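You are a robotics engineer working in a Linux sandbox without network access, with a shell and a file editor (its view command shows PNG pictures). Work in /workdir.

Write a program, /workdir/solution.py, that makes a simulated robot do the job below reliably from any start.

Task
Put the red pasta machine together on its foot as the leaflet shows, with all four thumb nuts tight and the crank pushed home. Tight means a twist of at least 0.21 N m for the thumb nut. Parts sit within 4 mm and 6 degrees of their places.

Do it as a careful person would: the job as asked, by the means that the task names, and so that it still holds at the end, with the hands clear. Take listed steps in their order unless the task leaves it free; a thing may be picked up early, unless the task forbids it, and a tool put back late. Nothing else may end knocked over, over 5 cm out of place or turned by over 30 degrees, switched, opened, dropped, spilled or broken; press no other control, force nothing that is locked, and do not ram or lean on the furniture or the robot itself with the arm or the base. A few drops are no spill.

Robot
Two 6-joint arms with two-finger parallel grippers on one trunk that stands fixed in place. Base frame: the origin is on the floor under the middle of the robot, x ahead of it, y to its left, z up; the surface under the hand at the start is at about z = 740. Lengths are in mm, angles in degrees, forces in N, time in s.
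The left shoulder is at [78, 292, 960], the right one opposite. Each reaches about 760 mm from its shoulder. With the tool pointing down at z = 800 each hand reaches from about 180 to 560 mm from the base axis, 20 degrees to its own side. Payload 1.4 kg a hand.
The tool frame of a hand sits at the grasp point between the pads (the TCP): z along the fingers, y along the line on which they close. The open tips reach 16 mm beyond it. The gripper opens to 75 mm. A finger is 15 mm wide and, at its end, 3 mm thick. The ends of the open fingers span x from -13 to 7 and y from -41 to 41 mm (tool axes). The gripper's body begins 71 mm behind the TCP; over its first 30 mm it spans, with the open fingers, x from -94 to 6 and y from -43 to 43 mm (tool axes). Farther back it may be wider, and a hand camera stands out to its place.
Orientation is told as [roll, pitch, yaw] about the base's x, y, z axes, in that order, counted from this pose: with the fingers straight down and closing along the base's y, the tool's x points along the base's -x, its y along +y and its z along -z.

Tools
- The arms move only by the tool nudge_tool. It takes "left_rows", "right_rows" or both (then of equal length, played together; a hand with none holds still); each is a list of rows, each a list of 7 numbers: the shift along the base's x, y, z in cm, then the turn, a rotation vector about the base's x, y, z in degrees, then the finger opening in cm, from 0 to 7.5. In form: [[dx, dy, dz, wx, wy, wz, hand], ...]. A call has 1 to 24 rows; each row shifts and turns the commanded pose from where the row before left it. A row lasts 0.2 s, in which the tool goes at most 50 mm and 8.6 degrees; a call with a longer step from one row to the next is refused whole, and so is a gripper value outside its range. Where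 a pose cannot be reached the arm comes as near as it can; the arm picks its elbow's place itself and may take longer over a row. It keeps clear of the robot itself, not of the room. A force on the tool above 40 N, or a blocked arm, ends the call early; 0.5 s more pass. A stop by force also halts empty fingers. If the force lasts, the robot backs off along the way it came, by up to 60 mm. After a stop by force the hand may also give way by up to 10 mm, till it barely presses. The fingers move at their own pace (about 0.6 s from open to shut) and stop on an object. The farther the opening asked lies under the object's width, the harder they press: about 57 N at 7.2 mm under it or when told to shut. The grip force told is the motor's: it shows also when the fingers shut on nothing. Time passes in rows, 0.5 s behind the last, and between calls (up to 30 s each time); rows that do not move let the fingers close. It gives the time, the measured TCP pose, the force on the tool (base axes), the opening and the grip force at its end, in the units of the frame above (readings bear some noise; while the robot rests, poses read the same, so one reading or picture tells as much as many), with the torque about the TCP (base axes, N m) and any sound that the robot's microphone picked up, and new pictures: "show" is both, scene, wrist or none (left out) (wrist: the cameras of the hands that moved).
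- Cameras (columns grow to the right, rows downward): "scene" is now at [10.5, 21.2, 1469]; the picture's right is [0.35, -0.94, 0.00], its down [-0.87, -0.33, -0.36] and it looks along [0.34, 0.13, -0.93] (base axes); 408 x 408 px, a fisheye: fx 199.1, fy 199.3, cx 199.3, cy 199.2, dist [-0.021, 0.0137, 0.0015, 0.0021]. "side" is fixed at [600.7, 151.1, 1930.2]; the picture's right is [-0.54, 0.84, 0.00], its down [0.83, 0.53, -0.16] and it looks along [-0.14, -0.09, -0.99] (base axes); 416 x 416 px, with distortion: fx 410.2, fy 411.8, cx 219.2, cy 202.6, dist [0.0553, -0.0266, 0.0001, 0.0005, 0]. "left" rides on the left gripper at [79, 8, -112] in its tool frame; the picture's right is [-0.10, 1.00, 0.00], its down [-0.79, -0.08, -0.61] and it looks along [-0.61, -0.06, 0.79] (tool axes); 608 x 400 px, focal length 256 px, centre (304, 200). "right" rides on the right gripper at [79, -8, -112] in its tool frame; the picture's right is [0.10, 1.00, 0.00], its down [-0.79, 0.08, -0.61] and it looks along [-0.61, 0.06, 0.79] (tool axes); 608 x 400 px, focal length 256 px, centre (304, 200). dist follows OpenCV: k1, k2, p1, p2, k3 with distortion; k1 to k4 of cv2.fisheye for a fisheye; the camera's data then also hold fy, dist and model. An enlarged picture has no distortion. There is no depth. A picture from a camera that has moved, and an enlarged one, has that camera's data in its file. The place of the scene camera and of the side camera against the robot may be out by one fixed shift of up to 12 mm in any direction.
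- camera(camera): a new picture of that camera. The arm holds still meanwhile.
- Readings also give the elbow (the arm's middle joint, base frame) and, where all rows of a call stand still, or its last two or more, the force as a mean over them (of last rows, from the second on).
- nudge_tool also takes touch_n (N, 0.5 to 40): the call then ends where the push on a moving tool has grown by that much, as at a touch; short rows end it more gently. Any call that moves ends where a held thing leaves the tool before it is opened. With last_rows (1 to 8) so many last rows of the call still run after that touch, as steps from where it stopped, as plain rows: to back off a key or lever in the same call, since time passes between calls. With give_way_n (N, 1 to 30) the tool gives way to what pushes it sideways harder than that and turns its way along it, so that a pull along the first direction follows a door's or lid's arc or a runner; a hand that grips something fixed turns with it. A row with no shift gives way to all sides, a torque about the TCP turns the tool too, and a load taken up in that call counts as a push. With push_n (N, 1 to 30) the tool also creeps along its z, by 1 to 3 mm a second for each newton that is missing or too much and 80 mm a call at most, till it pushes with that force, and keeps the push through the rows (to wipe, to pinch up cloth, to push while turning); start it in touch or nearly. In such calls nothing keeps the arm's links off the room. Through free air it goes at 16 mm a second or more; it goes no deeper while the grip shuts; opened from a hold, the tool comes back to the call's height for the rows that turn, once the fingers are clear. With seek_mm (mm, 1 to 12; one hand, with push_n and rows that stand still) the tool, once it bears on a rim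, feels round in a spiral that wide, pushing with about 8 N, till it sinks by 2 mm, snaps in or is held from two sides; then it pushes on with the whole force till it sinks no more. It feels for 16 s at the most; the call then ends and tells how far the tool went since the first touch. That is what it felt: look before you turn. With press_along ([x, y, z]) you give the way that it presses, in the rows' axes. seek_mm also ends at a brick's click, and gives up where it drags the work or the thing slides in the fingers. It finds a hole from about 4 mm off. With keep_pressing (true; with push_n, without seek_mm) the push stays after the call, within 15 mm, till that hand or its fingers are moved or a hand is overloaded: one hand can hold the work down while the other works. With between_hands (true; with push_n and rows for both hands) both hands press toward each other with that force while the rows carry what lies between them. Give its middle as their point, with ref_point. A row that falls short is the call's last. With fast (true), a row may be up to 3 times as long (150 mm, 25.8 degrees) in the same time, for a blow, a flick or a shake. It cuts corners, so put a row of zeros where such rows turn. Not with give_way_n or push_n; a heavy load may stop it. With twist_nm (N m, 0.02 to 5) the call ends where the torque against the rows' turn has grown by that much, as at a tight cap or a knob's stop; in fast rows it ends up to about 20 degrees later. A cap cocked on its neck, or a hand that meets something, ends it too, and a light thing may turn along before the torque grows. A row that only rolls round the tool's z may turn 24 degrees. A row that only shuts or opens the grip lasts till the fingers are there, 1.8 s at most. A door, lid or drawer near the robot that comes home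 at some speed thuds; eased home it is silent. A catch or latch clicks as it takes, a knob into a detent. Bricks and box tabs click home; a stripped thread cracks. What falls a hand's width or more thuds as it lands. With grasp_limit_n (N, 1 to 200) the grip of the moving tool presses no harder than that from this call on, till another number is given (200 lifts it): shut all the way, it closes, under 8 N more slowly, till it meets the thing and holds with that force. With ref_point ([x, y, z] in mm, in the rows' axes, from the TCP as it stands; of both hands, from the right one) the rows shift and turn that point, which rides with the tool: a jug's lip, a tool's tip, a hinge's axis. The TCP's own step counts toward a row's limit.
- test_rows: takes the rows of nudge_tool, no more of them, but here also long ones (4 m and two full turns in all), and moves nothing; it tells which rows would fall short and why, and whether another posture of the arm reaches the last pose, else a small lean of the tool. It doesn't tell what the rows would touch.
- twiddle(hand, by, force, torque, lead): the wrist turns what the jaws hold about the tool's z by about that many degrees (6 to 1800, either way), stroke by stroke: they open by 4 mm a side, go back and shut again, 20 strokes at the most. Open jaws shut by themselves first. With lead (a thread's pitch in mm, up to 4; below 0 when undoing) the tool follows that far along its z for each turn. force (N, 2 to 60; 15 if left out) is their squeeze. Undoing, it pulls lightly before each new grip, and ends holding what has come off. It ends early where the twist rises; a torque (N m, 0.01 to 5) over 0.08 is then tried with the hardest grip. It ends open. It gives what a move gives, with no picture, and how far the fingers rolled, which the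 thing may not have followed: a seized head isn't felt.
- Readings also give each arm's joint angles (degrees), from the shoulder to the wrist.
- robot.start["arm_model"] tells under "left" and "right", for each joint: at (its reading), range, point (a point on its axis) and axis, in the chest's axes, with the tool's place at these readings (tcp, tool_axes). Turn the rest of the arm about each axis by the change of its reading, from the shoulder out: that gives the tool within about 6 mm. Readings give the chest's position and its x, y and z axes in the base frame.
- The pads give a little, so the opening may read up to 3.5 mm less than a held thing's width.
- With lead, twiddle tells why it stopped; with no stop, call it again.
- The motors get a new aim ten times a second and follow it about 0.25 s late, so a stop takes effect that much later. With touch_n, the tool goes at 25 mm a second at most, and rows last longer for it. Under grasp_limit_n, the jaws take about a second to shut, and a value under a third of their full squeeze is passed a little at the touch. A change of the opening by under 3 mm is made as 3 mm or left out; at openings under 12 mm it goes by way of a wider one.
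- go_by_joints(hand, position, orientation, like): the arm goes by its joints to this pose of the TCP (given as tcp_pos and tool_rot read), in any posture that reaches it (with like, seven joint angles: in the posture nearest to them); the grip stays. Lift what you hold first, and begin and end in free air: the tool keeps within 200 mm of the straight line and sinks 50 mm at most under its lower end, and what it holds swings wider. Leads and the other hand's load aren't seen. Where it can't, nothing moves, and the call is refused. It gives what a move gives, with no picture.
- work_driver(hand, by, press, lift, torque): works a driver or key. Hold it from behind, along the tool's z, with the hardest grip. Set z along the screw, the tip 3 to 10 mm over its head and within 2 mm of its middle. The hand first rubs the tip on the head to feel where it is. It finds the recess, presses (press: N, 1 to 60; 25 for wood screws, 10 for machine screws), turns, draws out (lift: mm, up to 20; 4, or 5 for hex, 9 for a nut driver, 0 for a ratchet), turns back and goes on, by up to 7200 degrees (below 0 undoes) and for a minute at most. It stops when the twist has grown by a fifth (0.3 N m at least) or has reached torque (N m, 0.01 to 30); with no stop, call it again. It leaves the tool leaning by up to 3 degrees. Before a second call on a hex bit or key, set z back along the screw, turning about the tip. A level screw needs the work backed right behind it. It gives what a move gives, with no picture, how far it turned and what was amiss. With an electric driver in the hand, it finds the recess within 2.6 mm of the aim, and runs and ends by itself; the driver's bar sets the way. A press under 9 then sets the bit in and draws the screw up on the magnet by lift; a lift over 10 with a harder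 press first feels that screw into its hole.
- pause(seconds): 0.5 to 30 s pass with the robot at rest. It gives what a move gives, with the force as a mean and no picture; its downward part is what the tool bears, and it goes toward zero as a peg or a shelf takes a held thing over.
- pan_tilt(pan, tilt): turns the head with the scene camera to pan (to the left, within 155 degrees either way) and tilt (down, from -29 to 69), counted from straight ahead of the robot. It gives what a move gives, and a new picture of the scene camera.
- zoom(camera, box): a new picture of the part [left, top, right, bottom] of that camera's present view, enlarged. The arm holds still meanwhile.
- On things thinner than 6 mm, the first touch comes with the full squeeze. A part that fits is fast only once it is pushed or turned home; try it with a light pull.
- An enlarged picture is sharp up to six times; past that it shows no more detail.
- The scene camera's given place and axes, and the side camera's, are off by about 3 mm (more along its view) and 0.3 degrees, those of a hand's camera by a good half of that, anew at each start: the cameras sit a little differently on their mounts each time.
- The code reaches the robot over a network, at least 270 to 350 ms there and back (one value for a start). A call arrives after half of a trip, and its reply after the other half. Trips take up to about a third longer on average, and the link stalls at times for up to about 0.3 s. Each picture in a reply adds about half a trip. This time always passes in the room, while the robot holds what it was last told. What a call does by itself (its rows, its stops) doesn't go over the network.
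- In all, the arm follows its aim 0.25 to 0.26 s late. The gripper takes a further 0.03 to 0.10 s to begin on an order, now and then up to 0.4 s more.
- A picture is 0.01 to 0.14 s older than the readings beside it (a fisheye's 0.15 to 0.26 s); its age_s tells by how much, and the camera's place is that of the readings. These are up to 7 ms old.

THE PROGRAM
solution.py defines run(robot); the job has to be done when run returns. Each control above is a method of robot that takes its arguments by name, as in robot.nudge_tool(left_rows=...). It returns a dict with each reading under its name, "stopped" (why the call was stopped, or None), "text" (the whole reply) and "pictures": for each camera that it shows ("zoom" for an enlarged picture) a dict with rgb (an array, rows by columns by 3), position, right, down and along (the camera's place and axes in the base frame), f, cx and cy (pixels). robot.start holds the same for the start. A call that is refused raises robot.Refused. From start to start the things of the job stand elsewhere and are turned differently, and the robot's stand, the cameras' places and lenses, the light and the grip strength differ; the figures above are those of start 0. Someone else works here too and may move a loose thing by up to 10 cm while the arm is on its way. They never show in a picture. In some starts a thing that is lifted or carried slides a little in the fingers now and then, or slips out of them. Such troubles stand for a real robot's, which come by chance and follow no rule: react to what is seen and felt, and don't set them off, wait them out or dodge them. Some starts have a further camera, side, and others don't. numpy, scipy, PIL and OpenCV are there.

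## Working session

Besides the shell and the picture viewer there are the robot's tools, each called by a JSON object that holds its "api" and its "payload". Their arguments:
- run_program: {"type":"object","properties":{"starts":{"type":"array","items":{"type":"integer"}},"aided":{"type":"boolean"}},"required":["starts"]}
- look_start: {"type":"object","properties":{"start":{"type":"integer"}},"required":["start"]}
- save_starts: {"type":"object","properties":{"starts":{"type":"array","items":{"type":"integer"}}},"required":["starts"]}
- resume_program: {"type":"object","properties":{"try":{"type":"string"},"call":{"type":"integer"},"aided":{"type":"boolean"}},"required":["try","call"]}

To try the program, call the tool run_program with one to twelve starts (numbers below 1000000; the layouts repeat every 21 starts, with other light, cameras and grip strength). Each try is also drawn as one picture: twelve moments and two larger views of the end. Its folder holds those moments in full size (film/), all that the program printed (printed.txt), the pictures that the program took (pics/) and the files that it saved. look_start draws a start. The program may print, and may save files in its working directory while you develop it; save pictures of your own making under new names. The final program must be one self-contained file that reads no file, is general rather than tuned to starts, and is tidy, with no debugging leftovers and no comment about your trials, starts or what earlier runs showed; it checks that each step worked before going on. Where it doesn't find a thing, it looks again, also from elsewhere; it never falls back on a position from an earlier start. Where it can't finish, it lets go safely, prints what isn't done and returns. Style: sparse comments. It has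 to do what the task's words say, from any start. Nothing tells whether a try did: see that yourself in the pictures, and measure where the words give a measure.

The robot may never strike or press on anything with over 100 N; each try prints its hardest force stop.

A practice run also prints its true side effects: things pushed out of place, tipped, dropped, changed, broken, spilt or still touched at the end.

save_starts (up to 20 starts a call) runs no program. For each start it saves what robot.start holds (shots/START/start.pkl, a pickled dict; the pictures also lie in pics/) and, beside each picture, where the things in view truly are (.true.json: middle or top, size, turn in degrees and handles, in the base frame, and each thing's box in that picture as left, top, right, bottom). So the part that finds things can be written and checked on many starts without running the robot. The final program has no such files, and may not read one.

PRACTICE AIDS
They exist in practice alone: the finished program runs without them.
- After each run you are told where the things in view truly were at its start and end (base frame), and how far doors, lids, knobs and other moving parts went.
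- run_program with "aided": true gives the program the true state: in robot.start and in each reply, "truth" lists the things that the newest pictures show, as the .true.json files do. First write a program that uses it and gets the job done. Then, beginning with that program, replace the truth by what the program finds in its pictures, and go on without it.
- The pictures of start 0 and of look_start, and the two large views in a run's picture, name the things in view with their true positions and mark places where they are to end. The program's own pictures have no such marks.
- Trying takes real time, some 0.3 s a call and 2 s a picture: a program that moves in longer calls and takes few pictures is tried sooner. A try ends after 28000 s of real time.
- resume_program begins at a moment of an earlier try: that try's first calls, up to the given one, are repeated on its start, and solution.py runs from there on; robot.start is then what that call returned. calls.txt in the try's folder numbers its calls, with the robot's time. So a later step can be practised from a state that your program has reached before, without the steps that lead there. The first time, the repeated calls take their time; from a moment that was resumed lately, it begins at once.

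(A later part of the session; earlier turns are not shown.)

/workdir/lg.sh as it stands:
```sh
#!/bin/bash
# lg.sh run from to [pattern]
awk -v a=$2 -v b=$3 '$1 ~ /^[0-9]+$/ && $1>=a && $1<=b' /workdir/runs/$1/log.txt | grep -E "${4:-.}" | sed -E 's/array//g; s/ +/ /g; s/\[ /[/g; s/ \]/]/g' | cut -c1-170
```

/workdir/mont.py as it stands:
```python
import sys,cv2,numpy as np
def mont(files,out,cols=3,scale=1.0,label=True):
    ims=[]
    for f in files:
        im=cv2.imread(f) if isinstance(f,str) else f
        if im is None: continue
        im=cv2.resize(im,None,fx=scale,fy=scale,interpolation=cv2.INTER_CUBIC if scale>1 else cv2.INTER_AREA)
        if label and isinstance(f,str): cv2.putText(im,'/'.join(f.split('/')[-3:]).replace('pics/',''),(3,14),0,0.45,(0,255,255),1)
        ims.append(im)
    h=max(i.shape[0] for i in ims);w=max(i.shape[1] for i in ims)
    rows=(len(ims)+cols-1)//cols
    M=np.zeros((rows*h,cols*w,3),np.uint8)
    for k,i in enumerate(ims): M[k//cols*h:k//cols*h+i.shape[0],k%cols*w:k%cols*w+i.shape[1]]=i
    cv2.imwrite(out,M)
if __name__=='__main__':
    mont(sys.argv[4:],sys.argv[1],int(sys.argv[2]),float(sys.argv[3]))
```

{"api": "run_program", "payload": {"starts": [1,4,13,20], "aided": true}}

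```text
start 1: the program ran to its end; ended at 708 s after 357 calls; force stops 0; side effects: none; picture: runs/018_start1/film.png
truly, at the start (base frame, mm): dial side frame middle [535.0, 146.0, 771.0], turned 53.0 degrees; crank side frame middle [673.0, -126.0, 771.0], turned 91.0 degrees; dough chute middle [353.0, 65.0, 758.0], turned -5.0 degrees; scraper middle [420.0, -238.0, 755.0], turned -97.0 degrees; steel roller middle [300.0, -356.0, 758.0], turned 89.0 degrees; yoke middle [529.0, 265.0, 760.0], turned 98.0 degrees; scraper middle [490.0, -287.0, 753.0], turned -62.0 degrees; steel roller middle [373.0, -232.0, 760.0], turned -97.0 degrees; yoke middle [552.0, 345.0, 760.0], turned -66.0 degrees; brass bearing middle [375.0, 414.0, 755.0], turned -71.0 degrees; brass bearing middle [530.0, 468.0, 755.0], turned -51.0 degrees; brass bearing middle [315.0, 162.0, 755.0], turned -176.0 degrees; brass bearing middle [470.0, 420.0, 755.0], turned -119.0 degrees; hopper middle [373.0, 273.0, 758.0], turned -87.0 degrees; crank middle [431.0, -453.0, 750.0], turned -95.0 degrees; thumb nut middle [542.0, -163.0, 748.0], turned 79.0 degrees
truly, at the end (base frame, mm): dial side frame middle [515.0, 94.0, 819.0], turned -90.0 degrees; crank side frame middle [514.0, -94.0, 819.0], turned -90.0 degrees; dough chute middle [515.0, 2.0, 806.0], turned -91.0 degrees; scraper middle [491.0, -4.0, 816.0], turned -83.0 degrees; steel roller middle [300.0, -356.0, 758.0], turned 89.0 degrees; yoke middle [529.0, 265.0, 760.0], turned 98.0 degrees; scraper middle [529.0, -1.0, 835.0], turned 90.0 degrees; steel roller middle [373.0, -232.0, 760.0], turned -97.0 degrees; yoke middle [552.0, 345.0, 760.0], turned -66.0 degrees; brass bearing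 middle [529.0, 87.0, 855.0], turned -91.0 degrees; brass bearing middle [501.0, -89.0, 856.0], turned -90.0 degrees; brass bearing middle [528.0, -89.0, 855.0], turned 90.0 degrees; brass bearing middle [463.0, 445.0, 747.0], turned -132.0 degrees; hopper middle [373.0, 273.0, 758.0], turned -87.0 degrees; crank middle [431.0, -453.0, 750.0], turned -95.0 degrees; thumb nut middle [542.0, -163.0, 748.0], turned 79.0 degrees
<run_path>.Lost: the bearing is gone
left 11 calls 357 sim 707 real 960

start 4: the program ran to its end; ended at 312 s after 163 calls; force stops 0; side effects: none; picture: runs/018_start4/film.png
truly, at the start (base frame, mm): dial side frame middle [459.0, 165.0, 771.0], turned -177.0 degrees; crank side frame middle [563.0, -275.0, 771.0], turned -98.0 degrees; dough chute middle [349.0, 84.0, 758.0], turned 70.0 degrees; scraper middle [588.0, -173.0, 747.0], turned -29.0 degrees; steel roller middle [281.0, -128.0, 752.0], turned 92.0 degrees; yoke middle [465.0, 520.0, 760.0], turned 101.0 degrees; scraper middle [566.0, -415.0, 747.0], turned 6.0 degrees; steel roller middle [388.0, -250.0, 760.0], turned -90.0 degrees; yoke middle [561.0, 145.0, 760.0], turned 73.0 degrees; brass bearing middle [608.0, 325.0, 755.0], turned -67.0 degrees; brass bearing middle [479.0, 434.0, 755.0], turned -173.0 degrees; brass bearing middle [498.0, 265.0, 755.0], turned -33.0 degrees; brass bearing middle [531.0, 404.0, 755.0], turned 25.0 degrees; hopper middle [367.0, 366.0, 758.0], turned -83.0 degrees; crank middle [366.0, -426.0, 750.0], turned -77.0 degrees; thumb nut middle [571.0, -352.0, 748.0], turned 6.0 degrees
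truly, at the end (base frame, mm): dial side frame middle [514.0, 94.0, 819.0], turned -90.0 degrees; crank side frame middle [516.0, -93.0, 819.0], turned -90.0 degrees; dough chute middle [513.0, 1.0, 808.0], turned -89.0 degrees; scraper middle [588.0, -173.0, 747.0], turned -29.0 degrees; steel roller middle [281.0, -128.0, 752.0], turned 92.0 degrees; yoke middle [465.0, 520.0, 760.0], turned 101.0 degrees; scraper middle [566.0, -415.0, 747.0], turned 6.0 degrees; steel roller middle [388.0, -250.0, 760.0], turned -90.0 degrees; yoke middle [561.0, 145.0, 760.0], turned 73.0 degrees; brass bearing middle [608.0, 325.0, 755.0], turned -67.0 degrees; brass bearing middle [479.0, 434.0, 755.0], turned -173.0 degrees; brass bearing middle [498.0, 265.0, 755.0], turned -33.0 degrees; brass bearing middle [531.0, 404.0, 755.0], turned 25.0 degrees; hopper middle [367.0, 366.0, 758.0], turned -83.0 degrees; crank middle [366.0, -426.0, 750.0], turned -77.0 degrees; thumb nut middle [571.0, -352.0, 748.0], turned 6.0 degrees
<run_path>.Trouble: no chute can be reached
left 17 calls 163 sim 307 real 466

start 13: the program ran to its end; ended at 168 s after 74 calls; force stops 0; side effects: none; picture: runs/018_start13/film.png
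truly, at the start (base frame, mm): dial side frame middle [517.0, 290.0, 771.0], turned -60.0 degrees; crank side frame middle [695.0, -206.0, 771.0], turned 178.0 degrees; dough chute middle [386.0, 119.0, 758.0], turned -83.0 degrees; scraper middle [641.0, -64.0, 747.0], turned -125.0 degrees; steel roller middle [311.0, -162.0, 760.0], turned -93.0 degrees; yoke middle [458.0, 604.0, 760.0], turned -53.0 degrees; scraper middle [497.0, -203.0, 753.0], turned -8.0 degrees; steel roller middle [364.0, -165.0, 760.0], turned -93.0 degrees; yoke middle [641.0, 576.0, 760.0], turned -79.0 degrees; brass bearing middle [399.0, 472.0, 755.0], turned -94.0 degrees; brass bearing middle [443.0, 379.0, 755.0], turned -48.0 degrees; brass bearing middle [300.0, 137.0, 755.0], turned -36.0 degrees; brass bearing middle [417.0, 343.0, 755.0], turned 93.0 degrees; hopper middle [323.0, 354.0, 758.0], turned 85.0 degrees; crank middle [431.0, -355.0, 750.0], turned -83.0 degrees; thumb nut middle [675.0, -336.0, 748.0], turned -56.0 degrees
truly, at the end (base frame, mm): dial side frame middle [514.0, 194.0, 819.0], turned -90.0 degrees; crank side frame middle [695.0, -206.0, 771.0], turned 178.0 degrees; dough chute middle [386.0, 119.0, 758.0], turned -83.0 degrees; scraper middle [641.0, -64.0, 747.0], turned -125.0 degrees; steel roller middle [311.0, -162.0, 760.0], turned -93.0 degrees; yoke middle [458.0, 604.0, 760.0], turned -53.0 degrees; scraper middle [497.0, -203.0, 753.0], turned -8.0 degrees; steel roller middle [364.0, -165.0, 760.0], turned -93.0 degrees; yoke middle [641.0, 576.0, 760.0], turned -79.0 degrees; brass bearing middle [399.0, 472.0, 755.0], turned -94.0 degrees; brass bearing middle [443.0, 379.0, 755.0], turned -48.0 degrees; brass bearing middle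 [300.0, 137.0, 755.0], turned -36.0 degrees; brass bearing middle [417.0, 343.0, 755.0], turned 93.0 degrees; hopper middle [323.0, 354.0, 758.0], turned 85.0 degrees; crank middle [431.0, -355.0, 750.0], turned -83.0 degrees; thumb nut middle [675.0, -336.0, 748.0], turned -56.0 degrees
<run_path>.Trouble: the crank frame is not as it seemed
left 18 calls 74 sim 168 real 213

start 20: the program ran to its end; ended at 1262 s after 548 calls; force stops 0; side effects: pm roller1 is still touched; picture: runs/018_start20/film.png
truly, at the start (base frame, mm): dial side frame middle [562.0, 214.0, 771.0], turned -82.0 degrees; crank side frame middle [625.0, 14.0, 771.0], turned 7.0 degrees; dough chute middle [363.0, 23.0, 758.0], turned -101.0 degrees; scraper middle [435.0, -200.0, 755.0], turned -90.0 degrees; steel roller middle [335.0, -200.0, 760.0], turned -90.0 degrees; yoke middle [511.0, 520.0, 760.0], turned -19.0 degrees; scraper middle [645.0, -82.0, 747.0], turned -168.0 degrees; steel roller middle [388.0, -200.0, 760.0], turned -90.0 degrees; yoke middle [323.0, 241.0, 760.0], turned -171.0 degrees; brass bearing middle [476.0, 401.0, 755.0], turned -71.0 degrees; brass bearing middle [602.0, 370.0, 755.0], turned 43.0 degrees; brass bearing middle [585.0, 442.0, 755.0], turned 105.0 degrees; brass bearing middle [350.0, 371.0, 755.0], turned -89.0 degrees; hopper middle [520.0, 308.0, 758.0], turned -178.0 degrees; crank middle [440.0, -401.0, 750.0], turned -91.0 degrees; thumb nut middle [531.0, -439.0, 748.0], turned -143.0 degrees
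truly, at the end (base frame, mm): dial side frame middle [514.0, 143.0, 819.0], turned -89.0 degrees; crank side frame middle [514.0, -43.0, 819.0], turned -89.0 degrees; dough chute middle [513.0, 50.0, 808.0], turned -90.0 degrees; scraper middle [528.0, 51.0, 835.0], turned -90.0 degrees; steel roller middle [528.0, 50.0, 856.0], turned -89.0 degrees; yoke middle [511.0, 520.0, 760.0], turned -19.0 degrees; scraper middle [501.0, 51.0, 835.0], turned -90.0 degrees; steel roller middle [536.0, 61.0, 910.0], turned 77.0 degrees; yoke middle [323.0, 241.0, 760.0], turned -171.0 degrees; brass bearing middle [528.0, -37.0, 855.0], turned -90.0 degrees; brass bearing middle [500.0, 136.0, 855.0], turned 91.0 degrees; brass bearing middle [501.0, -37.0, 855.0], turned 91.0 degrees; brass bearing middle [527.0, 137.0, 855.0], turned -89.0 degrees; hopper middle [520.0, 308.0, 758.0], turned -178.0 degrees; crank middle [440.0, -401.0, 750.0], turned -91.0 degrees; thumb nut middle [531.0, -439.0, 748.0], turned -143.0 degrees
<run_path>.Trouble: there is no place to set the roller down
left 10 calls 548 sim 1261 real 2202
```

```bash
cd /workdir; for s in 13 4 1 20; do echo "--- $s"; ./lg.sh 018_start$s 0 900 '==|TROUBLE|seat' | cut -c1-125 | sed -E 's/pinch.*//'; done
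```

```text
--- 13
 11 11 == dial frame left from [522.89 289.6 770.76] to [519.83 185.44 788.] cost 4.5 final 1 rough 0 gap 9 lean 18 18 
 50 107 seat [-0.87 0.47 1.09 -0.08 -0.1 0.39] q 0.87 n 1143
 50 107 == crank frame right from [701.41 -207.83 770.48] to [311. 25. 740.] cost 17.4 final 0 rough 1 gap 9 lean 45 45 
 60 133 TROUBLE the crank frame is not as it seemed
 60 133 == crank frame right from [710.13 -207.97 770.66] to [299. 25. 740.] cost 22.5 final 0 rough 1 gap 9 lean 53 54 
 62 138 TROUBLE the crank frame is not as it seemed
 62 138 == crank frame right from [700.27 -207.24 770.81] to [335.2 -372. 740.] cost 17.0 final 0 rough 1 gap 9 lean 45 45 pi
 64 143 TROUBLE the crank frame is not as it seemed
 64 143 == crank frame right from [710.99 -207.81 770.87] to [299. 25. 740.] cost 22.5 final 0 rough 1 gap 9 lean 53 54 
 66 148 TROUBLE the crank frame is not as it seemed
 66 148 == crank frame right from [700.39 -207.06 770.9] to [335.2 -372. 740.] cost 17.0 final 0 rough 1 gap 9 lean 45 45 pin
 68 153 TROUBLE the crank frame is not as it seemed
 68 153 == crank frame right from [710.79 -208.28 771.] to [299. 25. 740.] cost 22.5 final 0 rough 1 gap 9 lean 53 54 
 70 158 TROUBLE the crank frame is not as it seemed
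 70 158 == crank frame right from [700.43 -206.93 771.01] to [335.2 -372. 740.] cost 17.0 final 0 rough 1 gap 9 lean 45 45 pi
 72 162 TROUBLE the crank frame is not as it seemed
 72 162 == crank frame right from [711.33 -207.6 770.99] to [299. 25. 740.] cost 22.5 final 0 rough 1 gap 9 lean 53 54 
 74 168 TROUBLE the crank frame is not as it seemed
--- 4
 11 11 == dial frame left from [457.54 163.17 770.4] to [511.06 84.81 788.] cost 4.7 final 1 rough 0 gap 9 lean 18 18 
 44 92 seat [-0.1 0.49 0.31 0.09 -0.33 0.24] q 0.88 n 998
 44 92 == crank frame right from [559.28 -278.27 768.68] to [509.72 -89.18 788.] cost 3.5 final 1 rough 0 gap 9 lean 18 18 pi
 77 162 seat [1.79 -0.34 -1.34 -0.05 -0.3 -0.75] q 0.87 n 1012
 77 162 == chute left from [346.59 83.1 757.82] to [510.39 -2.19 794.] cost 12.7 final 1 rough 0 gap 9 lean 27 27 
 103 219 seat [-1.95 1.1 5.48 0.24 3.72 0.58] q 0.88 n 380
 103 219 TROUBLE the chute does not sit right
 103 219 == chute right from [508.44 -1.08 811.23] to [510.39 -2.19 794.] cost 11.6 final 1 rough 0 gap 9 lean 27 27 
 106 230 TROUBLE the chute is gone
 118 245 TROUBLE no chute can be reached
 127 258 TROUBLE no chute can be reached
 136 270 TROUBLE no chute can be reached
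 145 283 TROUBLE no chute can be reached
 154 294 TROUBLE no chute can be reached
 163 307 TROUBLE no chute can be reached
--- 1
 11 10 == dial frame left from [542.85 148.83 770.14] to [333. -55.2 740.] cost 10.2 final 0 rough 0 gap 9 lean 18 18 
 34 70 == dial frame left from [327.98 -49.48 771.] to [520.59 88.76 788.] cost 5.4 final 1 rough 0 gap 9 lean 18 18 
 57 123 seat [0.21 0.24 0.03 -0.09 -0.35 0.19] q 0.87 n 1009
 57 123 == crank frame right from [679.71 -124.38 769.75] to [324.8 -497. 740.] cost 11.4 final 0 rough 0 gap 9 lean 36 36 pi
 82 178 == crank frame right from [326.92 -501.97 771.] to [519.35 -85.23 788.] cost 3.8 final 1 rough 0 gap 9 lean 18 18 pin
 105 232 seat [1.51 -0.11 -1.19 -0.16 -0.63 -0.47] q 0.87 n 1016
 105 232 == chute left from [360.42 67.6 757.81] to [519.97 1.77 794.] cost 10.9 final 1 rough 0 gap 9 lean 36 36 
 118 261 TROUBLE out of reach
 124 277 == chute right from [329.56 -0.16 757.75] to [519.97 1.77 794.] cost 10.3 final 1 rough 0 gap 9 lean 36 36 
 160 352 seat [0.7 -0.03 2.93 0.37 -1.15 -0.24] q 0.89 n 380
 160 352 == scraper right from [495.22 -284.67 752.73] to [533.47 1.67 828.] cost 9.0 final 1 rough 0 gap 9 lean 32 36 
 182 405 seat [0.12 0.08 -0.63 0.95 3.61 0.08] q 0.89 n 741
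 182 405 == scraper right from [424.86 -234.39 755.55] to [506.47 1.86 828.] cost 5.5 final 1 rough 0 gap 9 lean 27 27 
 214 465 seat [-0.91 0.24 1.24 0.58 -0.12 -0.31] q 0.46 n 438
 214 465 == bearing right from [322.15 164.92 755.] to [532.85 -85.33 840.] cost 3.2 final 1 rough 0 gap 9 lean 18 18 
 235 508 seat [-1.27 -0.7 1.51 -0.36 -0.43 -0.33] q 0.87 n 568
 235 508 == bearing left from [382.98 417.55 755.] to [534.09 88.67 840.] cost 4.1 final 1 rough 0 gap 9 lean 27 27 
 252 542 seat [-0.17 0.05 0.14 0.52 -0.7 -0.41] q 0.89 n 458
 252 542 == bearing left from [539.01 471.49 754.99] to [505.85 -85.13 840.] cost 11.4 final 1 rough 0 gap 9 lean 45 45 
 273 585 seat [0.19 -1.52 0.8 3.59 0.24 -0.24] q 0.76 n 349
 273 585 == bearing left from [478.35 423.91 755.] to [507.09 88.86 840.] cost 3.2 final 1 rough 0 gap 9 lean 18 18 
 282 604 TROUBLE stopped in row 7 (left hand): the held thing left the tool; the commanded pose is now the measured one
 295 616 == bearing left from [465.96 439.48 755.] to [507.09 88.86 840.] cost 3.2 final 1 rough 0 gap 9 lean 18 18 
 297 626 TROUBLE the bearing is gone
 307 632 == bearing left from [465.79 439.62 755.] to [507.09 88.86 840.] cost 3.2 final 1 rough 0 gap 9 lean 18 18 
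 309 642 TROUBLE the bearing is gone
 319 649 == bearing left from [465.76 439.55 755.] to [507.09 88.86 840.] cost 3.2 final 1 rough 0 gap 9 lean 18 18 
 321 659 TROUBLE the bearing is gone
 331 665 == bearing left from [465.89 439.74 755.] to [507.09 88.86 840.] cost 3.2 final 1 rough 0 gap 9 lean 18 18 
 333 675 TROUBLE the bearing is gone
 343 681 == bearing left from [465.74 439.5 755.] to [507.09 88.86 840.] cost 3.2 final 1 rough 0 gap 9 lean 18 18 
 345 691 TROUBLE the bearing is gone
 355 697 == bearing left from [465.68 439.79 755.] to [507.09 88.86 840.] cost 3.2 final 1 rough 0 gap 9 lean 18 18 
 357 707 TROUBLE the bearing is gone
--- 20
 11 11 == dial frame left from [573.91 215.54 770.] to [524.46 137.11 788.] cost 4.5 final 1 rough 0 gap 9 lean 18 18 
 39 79 seat [-0.46 0.24 0.63 -0.25 -0.07 0.31] q 0.87 n 1180
 39 79 == crank frame right from [635.07 14.04 770.93] to [408. -469.8 740.] cost 19.4 final 0 rough 1 gap 9 lean 54 54 
 64 137 == crank frame right from [412.3 -478.68 771.] to [523.91 -36.89 788.] cost 4.0 final 1 rough 0 gap 9 lean 27 27 pinc
 103 224 seat [0.58 -0.16 -0.23 -0.2 -0.34 -0.26] q 0.89 n 1178
 103 224 == chute left from [373.52 23.56 757.93] to [524.19 50.11 794.] cost 7.2 final 1 rough 0 gap 9 lean 27 27 
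 123 267 seat [0.11 -1.12 0.56 -2.67 -1.06 -0.32] q 0.62 n 526
 123 267 == scraper right from [444.83 -199.7 755.53] to [537.69 50.06 828.] cost 12.6 final 1 rough 0 gap 9 lean 44 45 
 145 315 seat [-0.2 -0.1 0.13 0.23 1.87 0.06] q 0.90 n 603
 145 315 == scraper right from [655.55 -81.91 747.49] to [510.69 50.15 828.] cost 7.3 final 1 rough 0 gap 9 lean 36 36 
 219 506 TROUBLE the scraper does not go in
 226 525 == scraper left from [332.61 50.62 747.5] to [510.69 50.15 828.] cost 3.8 final 1 rough 0 gap 9 lean 18 18 
 257 600 seat [0.02 -0. -0.42 -0.48 -0.53 0.16] q 0.90 n 767
 257 600 == bearing left from [486.43 402.51 755.01] to [537.41 -36.94 840.] cost 6.6 final 1 rough 0 gap 9 lean 36 36 
 301 702 seat [-0.35 0.22 0.76 -0.13 0.07 1.2] q 0.86 n 443
 301 702 == bearing left from [360.4 372.73 755.] to [537.96 137.06 840.] cost 3.2 final 1 rough 0 gap 9 lean 18 18 
 328 749 seat [-0.67 0.58 1.5 0.44 -0.18 -0.88] q 0.86 n 573
 328 749 == bearing left from [595.99 444.31 755.] to [510.41 -36.85 840.] cost 6.7 final 1 rough 0 gap 9 lean 36 36 
 347 787 seat [-1.54 -0.21 1.04 0.09 -0.36 -0.05] q 0.85 n 491
 347 787 == bearing left from [613.09 371.19 755.] to [510.96 137.15 840.] cost 4.9 final 1 rough 0 gap 9 lean 27 27 
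 369 830 seat [-0.22 -0.47 0.11 -0.13 -0.21 1.33] q 0.85 n 414
 369 830 == roller right from [345.26 -200.04 760.42] to [537.69 50.06 856.1] cost 2.8 final 1 rough 0 gap 9 lean 18 30 
 394 892 seat [-1.05 -1.47 3.69 -1.46 0.48 -0.24] q 0.90 n 710
 394 892 TROUBLE the roller does not sit right
 394 892 == roller left from [536.63 48.59 859.79] to [537.69 50.06 856.1] cost 2.4 final 1 rough 0 gap 9 lean 23 22 
 397 909 TROUBLE the roller is gone
 408 919 == roller right from [397.72 -200.12 760.38] to [537.69 50.06 856.1] cost 2.8 final 1 rough 0 gap 9 lean 18 30 
 479 1082 TROUBLE the roller does not go in
 485 1097 == roller left from [332.58 24.26 752.44] to [537.69 50.06 856.1] cost 2.2 final 1 rough 0 gap 9 lean 9 15 
 528 1219 TROUBLE the roller does not go in
 534 1236 == roller left from [478.33 400.89 752.44] to [537.69 50.06 856.1] cost 3.2 final 1 rough 0 gap 9 lean 27 29 
 548 1261 TROUBLE out of reach
 548 1261 TROUBLE there is no place to set the roller down
 548 1261 TROUBLE there is no place to set the roller down
```

```bash
cd /workdir; ./lg.sh 018_start1 160 214 'led in|sink|stuck|==|seat|goal|aim|load|width|spot' | cut -c1-200 | sed -E 's/pinch//' | tail -34; python mont.py v/a.png 4 0.62 runs/018_start1/n/019[0-9]_load.jpg runs/018_start1/n/020[0-9]_load.jpg runs/018_start1/n/021[0-4]_{load,seat}.jpg 2>/dev/null
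```

```text
 168 370 width 3.0 of 4.0
 170 373 load [0.13 0.16 3.49 -1.52 -1.22 0.05] q 0.86 n 821
 170 373 goal [0. 0. 0. 0. 0. 180.] lean 34
 173 385 load [-0. -0.09 0.06 -0.25 0.44 -0.18] q 0.78 n 355
 175 387 load [0.03 -0.9 0.07 -0.29 -0.41 0.04] q 0.87 n 657
 175 387 aim [0.04 -2.61 4.23 -0.28 -0.28 -0.02] miss 2.7
 176 390 aim [1.11 -0.38 6.01 0.22 -0.52 0.09] miss 0.8
 177 395 led in to [-2.5 -0.73 -3.04 -0.42 0.43 -0.32]
 178 398 sink 0 at [-1.45 1.61 3.84 0.5 0.86 -0.06] stop 8.0 [1.2 0.1 0.6]
 179 401 sink 0 at [-1.44 2.21 3.44 0.67 0.35 0.] stop -2.5 [0.3 0. 0.9]
 182 405 seat [0.12 0.08 -0.63 0.95 3.61 0.08] q 0.89 n 741
 182 405 == scraper right from [424.86 -234.39 755.55] to [506.47 1.86 828.] cost 5.5 final 1 rough 0 gap 9 lean 27 27  [0. 20. 12.] [1. 0. 0.]
 184 411 spot [(([-7.56, -18.67, 3.29, -4.92, 3.78, 0.]), 'agree 0.74 q 0.85 shown 0.81')]
 186 414 spot [(([0.41, 4.71, 7.49, -0.31, 2.39, 0.09]), 'agree 0.60 q 0.82 shown 1.00')]
 191 422 width 2.7 of 4.0
 193 425 load [-0.19 6.85 -15.54 -3.9 0.77 0.66] q 0.82 n 727
 193 425 goal [0. 0. 0. 0. 0. 180.] lean 33
 196 432 load [-0.54 5.81 4.59 7.04 -1.69 1.58] q 0.85 n 360
 198 436 load [-0.08 0.14 -5.77 -4.29 3.94 -0.04] q 0.83 n 623
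 198 436 aim [-0.55 -3.3 -4.11 -4.38 4.01 -0.39] miss 6.4
 199 438 aim [0.54 0.84 7.35 0.03 5.19 0.28] miss 2.2
 200 440 aim [3.3 1.64 8.51 0.21 4.78 -0.06] miss 1.7
 202 442 load [0.53 0.14 -0.62 -1.67 0.04 -0.36] q 0.87 n 603
 202 442 aim [2.72 0.17 7.48 -1.47 4.69 -0.5] miss 3.3
 203 444 aim [1.28 1.48 9.11 0.06 5.66 0.05] miss 2.2
 204 446 aim [1.26 1.69 9.16 0.08 5.58 -0.01] miss 2.3
 206 448 load [0.44 0.73 -0.02 0.26 0.09 0.06] q 0.87 n 606
 206 448 aim [4.81 2.11 9.87 0.16 4.73 -0.14] miss 2.5
 207 450 aim [3.48 2.44 8.97 0.03 4.97 -0.08] miss 2.1
 208 452 aim [1.25 1.43 8.12 0.23 5.6 0.2] miss 2.1
 210 458 led in to [-9.08 -2.71 -12.02 -0.88 1.75 0.39]
 211 462 sink 0 at [-5.58 -0.6 -3.47 -0.51 1.04 0.39] stop -2.5 [2.1 1.2 2.4]
 214 465 seat [-0.91 0.24 1.24 0.58 -0.12 -0.31] q 0.46 n 438
 214 465 == bearing right from [322.15 164.92 755.] to [532.85 -85.33 840.] cost 3.2 final 1 rough 0 gap 9 lean 18 18  [-6.5 0. 24.] [0. 1. 0.]
```

View /workdir/v/a.png

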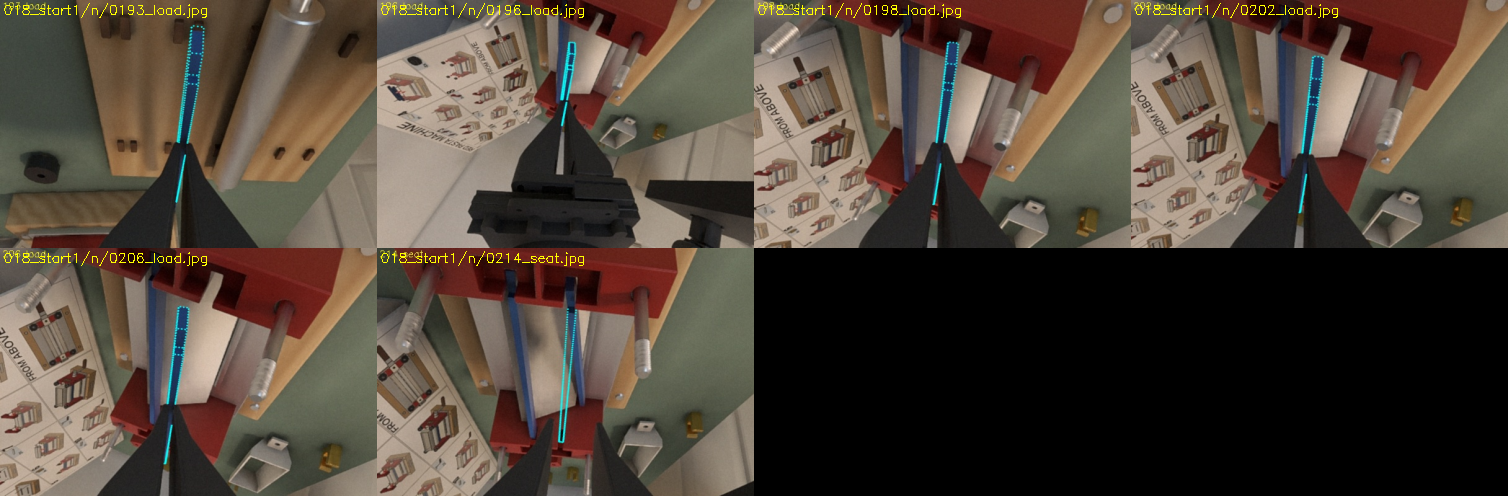

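```bash
cd /workdir; python mont.py v/a.png 4 0.62 runs/018_start1/n/{0162,0164,0184,0186}_spot.jpg runs/018_start1/n/0170_load.jpg $(ls runs/018_start20/n/01[2-5]*_spot.jpg) $(ls runs/018_start20/n/01[56]*_load.jpg | head -3); ./lg.sh 018_start20 145 257 'led in|sink|stuck|==|seat|goal|spot' | cut -c1-110 | head -50
```

```text
 145 315 seat [-0.2 -0.1 0.13 0.23 1.87 0.06] q 0.90 n 603
 145 315 == scraper right from [655.55 -81.91 747.49] to [510.69 50.15 828.] cost 7.3 final 1 rough 0 gap 9 le
 147 322 spot [(([-0.64, -2.06, 0.23, -0.22, 1.19, -0.33]), 'agree 0.97 q 0.83 shown 0.75')]
 149 324 spot [(([3.28, 1.16, -1.78, -0.35, 0.44, 0.04]), 'agree 0.94 q 0.81 shown 0.92')]
 157 337 goal [0. 0. 0. 0. 0. 180.] lean 37
 164 356 led in to [0.4 0.3 0.92 -0.2 -0.56 -0.72]
 165 359 sink 0 at [1.2 -0.07 22.75 -0.38 -0.23 -0.78] stop 18.0 [3.2 1.5 2.7]
 166 364 sink 1 at [1.39 -0.17 22.65 -0.38 -0.23 -0.68] stop 19.3 [-1.3 0.1 1.6]
 167 370 sink 2 at [4.12 1.58 23.74 0.09 -0.98 -0.42] stop 19.1 [1.1 0.5 1.2]
 168 370 stuck at [4.39 0.8 25.46 0.46 -1.15 -0.25]
 175 387 led in to [-1.65 -0.86 -9.78 -0.46 -0.13 -0.07]
 176 390 sink 0 at [-1.35 -1.07 11.52 -0.47 -0.13 -0.17] stop 8.0 [-0.1 -0.6 2.9]
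 177 396 sink 1 at [-1.03 -1.07 11.63 -0.47 -0.21 -0.13] stop 8.0 [1.2 0.5 2.2]
 178 402 sink 2 at [-0.86 -1.08 11.42 -0.47 -0.13 -0.17] stop 8.1 [0.6 -0.2 -0.2]
 179 402 stuck at [-0.66 -1.41 11.9 -1.15 0.85 -0.24]
 187 420 led in to [-2.62 -0.13 -8.55 -0.21 0.01 0.02]
 188 424 sink 0 at [-1.94 -0.77 12.33 -0.31 0.01 0.02] stop 8.0 [-0.2 -0.5 2.6]
 189 429 sink 1 at [-1.71 -0.67 12.24 -0.32 -0.07 -0.04] stop 8.8 [0.1 0.1 2.5]
 190 435 sink 2 at [-1.63 -0.78 12.23 -0.32 0.01 -0.08] stop 8.7 [0.4 0.9 1.5]
 191 435 stuck at [-0.92 -1.01 12.73 -0.48 0.49 0.06]
 201 456 led in to [-2.57 -0.91 -9.98 -0.41 0.21 0.05]
 202 459 sink 0 at [-2.34 -1.02 11.63 -0.41 0.13 -0.01] stop 8.0 [-1.5 -0.7 2.]
 203 465 sink 1 at [-1.62 -0.93 11.32 -0.41 0.05 -0.07] stop 8.1 [-2.2 -1.1 2.]
 204 470 sink 2 at [-1.11 -0.2 11.33 -0.31 0.05 -0.17] stop 7.8 [1.4 0. 2.2]
 205 470 stuck at [-0.21 -1.62 11.99 -0.65 0.65 -0.26]
 215 492 led in to [-2.82 -0.33 -9.39 -0.33 0.17 0.05]
 216 495 sink 0 at [-2.34 -0.15 11.1 -0.33 0.17 0.05] stop 8.0 [-0.8 0.9 0.2]
 217 500 sink 1 at [-1.81 -0.12 11.02 -0.23 0.09 -0.01] stop 7.6 [-0.7 0.4 1.5]
 218 506 sink 2 at [-1.93 -0.23 10.82 -0.23 0.17 -0.05] stop 7.5 [-0.8 0.9 1.5]
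 219 506 stuck at [-1.05 -2.43 12. -0.81 0.98 0.05]
 226 525 == scraper left from [332.61 50.62 747.5] to [510.69 50.15 828.] cost 3.8 final 1 rough 0 gap 9 lean 
 229 535 spot [(([-3.46, -15.6 , 0.9 , -0.72, -0.37, -0.03]), 'agree 0.94 q 0.89 shown 1.00')]
 231 538 spot [(([-0.67, -1.18, -0.12, 0.31, 1.43, -0.09]), 'agree 0.94 q 0.87 shown 1.00')]
 236 546 goal [0. 0. 0. 0. 0. 180.] lean 18
 242 562 led in to [-2.04 2.53 -2.49 0.86 -0.28 0.35]
 243 565 sink 0 at [-1.89 2.74 18.99 0.87 -0.18 0.32] stop 8.0 [-2.1 0.6 5.9]
 244 570 sink 1 at [-2.03 2.57 19.24 0.97 -0.09 0.29] stop 15.5 [-1.6 -0.2 2.5]
 245 576 sink 2 at [-2.13 2.16 19.14 0.97 -0.09 0.29] stop 15.7 [-1.8 0.4 3.]
 246 576 stuck at [-2.08 2.28 19.84 1.5 -1.33 0.12]
 252 590 led in to [-1.29 -0.64 -9.8 0.13 0.11 0.09]
 253 593 sink 0 at [-1.41 -0.32 2.71 0.44 0.49 -0.03] stop 8.0 [1.5 0.2 0.5]
 254 596 sink 0 at [-1.23 -0.86 -0.77 0.04 0.21 -0.04] stop -2.5 [-0.2 0.5 2.7]
 257 600 seat [0.02 -0. -0.42 -0.48 -0.53 0.16] q 0.90 n 767
 257 600 == bearing left from [486.43 402.51 755.01] to [537.41 -36.94 840.] cost 6.6 final 1 rough 0 gap 9 le[ WARN:0@0.006] global loadsave.cpp:275 findDecoder imread_('runs/018_start1/n/0162_spot.jpg'): can't open/read file: check file path/integrity
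[ WARN:0@0.006] global loadsave.cpp:275 findDecoder imread_('runs/018_start1/n/0164_spot.jpg'): can't open/read file: check file path/integrity
```

View /workdir/v/a.png

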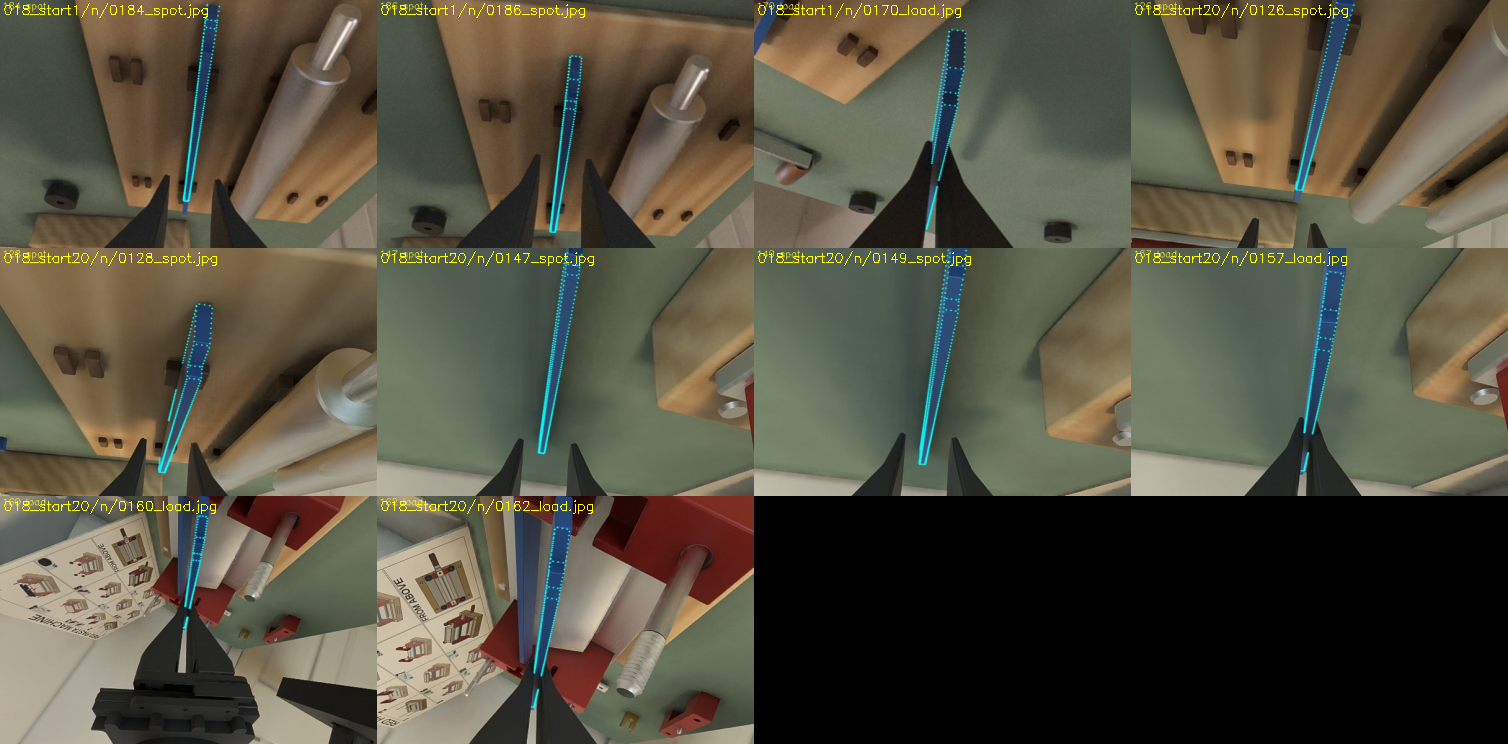

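```bash
cd /workdir; ./lg.sh 018_start13 0 66 'frames|spot' | cut -c1-150;  ./lg.sh 018_start4 77 118 'sink|stuck|spot|found|forgot|goal' | cut -c1-150; ./lg.sh 018_start1 105 160 'sink|stuck|TEXT|goal|travel' | cut -c1-150; ./lg.sh 018_start1 273 300 'spot|width|at |found|forgot'| cut -c1-150; python mont.py v/a.png 4 0.62 runs/018_start13/n/00{60,62}_spot.jpg runs/018_start4/n/0103_seat.jpg runs/018_start4/n/0106_spot.jpg runs/018_start20/n/0394_seat.jpg runs/018_start20/n/0397_spot.jpg runs/018_start1/n/027[5-9]_spot.jpg runs/018_start1/n/0297_spot.jpg
```

```text
 11 11 frames [(4157, 165, -92), (4341, 225, 88)]
 11 11 frames [(2771, 197, 30), (2336, 193, 30)]
 20 40 spot [(([-1.1 , 0.09, 3.21, 0.54, 0.06, 0.15]), 'agree 0.94 q 0.88 shown 0.95')]
 20 40 frames [(3153, 195, 30), (2629, 189, 30)]
 22 42 spot [(([0.66, -1.36, -0.12, 0.04, -0.04, -0.19]), 'agree 0.94 q 0.87 shown 0.93')]
 60 133 spot [(([-5.55, -1.01, -1.39, -0.75, 1.19, -0.46]), 'agree 0.83 q 0.80 shown 0.96')]
 60 133 frames [(5232, 130, -92), (5232, 130, -92)]
 62 138 spot [(([1.24, -0.13, -2.71, -0.27, -0.19, 0.04]), 'agree 0.83 q 0.74 shown 0.99')]
 62 138 frames [(4064, 136, -92), (4115, 206, 88)]
 64 143 spot [(([-2.34, -0.53, -0.16, 0.12, 0.28, -0.16]), 'agree 0.84 q 0.81 shown 0.94')]
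 64 143 frames [(5162, 128, -92), (5162, 128, -92)]
 66 148 spot [(([0.67, 0.38, -2.6 , -0.22, -0.07, 0.05]), 'agree 0.83 q 0.73 shown 0.98')]
 66 148 frames [(4015, 128, -92), (4081, 200, 88)]
 80 171 spot [(([-7.37, -4.08, 5.21, 0.48, 3.03, -0.1]), 'agree 0.90 q 0.82 shown 1.00')]
 82 174 spot [(([0.44, 0.81, -0.53, 0.28, 0.19, -0.21]), 'agree 0.86 q 0.77 shown 1.00')]
 88 184 goal [0. 0. 4. 0. 0. 0.] lean 28
 98 208 sink 0 at [-2.58 1.29 46.87 0.44 0.81 0.11] stop 54.0 [3.3 -2. -1.1]
 99 212 sink 0 at [-6.44 2.48 8.34 1.07 1.56 0.08] stop 18.9 [-2.6 -0.1 -3.]
 100 215 sink 0 at [-4.17 0.63 2.6 0.43 0.98 0.1] stop -2.5 [-0.2 -0.1 3.]
 106 230 spot [(([37.52, -14.31, -27.56, 0.62, -0.12, -10.73]), 'agree -0.00 q 0.55 shown 0.00')]
 118 245 found [] missing ['chute']
 118 245 found [] missing ['chute']
 106 238 travel right 16 rows; miss [0.04 -0.12 0.1 -0.28 -0.12 -0.06] [0.77 0.34 0.15] bias [0.03 -0.16 -0.41 0.19 0.04 0.01]
 107 241 travel left 12 rows; miss [0.05 0.54 0.21 -0.23 -0.22 0.29] [-2.14 0.47 -4.19] bias [-0.15 -0.18 -0.45 0.22 -0.1 -0.14]
 115 252 goal [0. 0. 4. 0. 0. 0.] lean 36
 117 261 travel left 31 rows; miss [-0.11 0.69 -2.49 0.92 -0.07 -0.39] [3.76 -0.71 5.76] bias [-0.12 -0.49 0.17 -0.14 -0.07 -0.11]
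 120 270 travel left 26 rows; miss [0.05 0.24 0.06 0.01 -0.09 -0.02] [-1.34 0.36 -1.89] bias [-0.13 -0.55 0.15 -0.14 -0.05 -0.1]
 125 282 travel left 16 rows; miss [0.97 -0.61 0.96 -0.65 0.22 0.53] [-0.36 -3.42 -2.24] bias [-0.38 -0.4 -0.1 0.14 -0.1 -0.23]
 126 286 travel right 15 rows; miss [0.28 0.17 -0.78 0.92 0.31 0.44] [-0.06 1.59 1.04] bias [-0.04 -0.2 -0.22 -0.04 -0.04 -0.1]
 136 300 goal [0. 0. 4. 0. 0. 0.] lean 38
 137 306 travel right 20 rows; miss [0.03 -0.29 0.51 -0.14 -0.02 -0.17] [-0.95 -0.11 0.13] bias [-0.11 -0.24 -0.27 0.01 -0.06 -0.09]
 144 317 sink 0 at [4.1 0.28 58.11 0.46 -0.93 0.06] stop 54.0 [6.6 1.6 3.5]
 145 322 sink 1 at [4.6 -0.23 57.1 0.36 -0.77 -0.02] stop 54.6 [-1. 0.1 0.7]
 146 328 sink 2 at [-3.56 -1.44 56.18 -0.68 0.45 0.19] stop 53.6 [-0.6 0. -0.3]
 147 328 stuck at [-1.99 -3.12 56.38 -2.46 0.38 -0.3]
 155 341 sink 0 at [-4.73 -3.11 37.79 -1.13 1.58 0.1] stop 54.0 [-0.8 -0.1 -2.7]
 156 345 sink 0 at [-0.43 -0.53 3.21 -0.7 0.38 0.09] stop 9.8 [-2.4 -0.1 -2.]
 157 348 sink 0 at [-0.01 1.22 0.6 0.18 0.17 0.18] stop -2.5 [-0.3 -1.2 3.5]
 273 585 seat [0.19 -1.52 0.8 3.59 0.24 -0.24] q 0.76 n 349
 276 594 spot [(([-4.71, 3.96, -3.36, 0. , -0.28, 0.87]), 'agree 0.93 q 0.89 shown 1.00')]
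 278 596 spot [(([0.22, -0.27, -0.99, 0.23, 0.22, 0.31]), 'agree 0.94 q 0.88 shown 1.00')]
 278 596 at 14 miss in tool [-0.41 -0.64 -1.5 0.23 -0.54 0.3]
 280 600 at 0 miss in tool [-0.6 -1.15 -0.97 0.37 0.15 0.17]
 281 602 width 12.9 of 14
 295 616 found [('bearing', ([465.96, 439.48, 755.]))] missing []
 297 626 spot [(([8.63, 11.42, -16.16, -2.4 , -5.49, 3.62]), 'agree 0.56 q 0.34 shown 1.00')]
```

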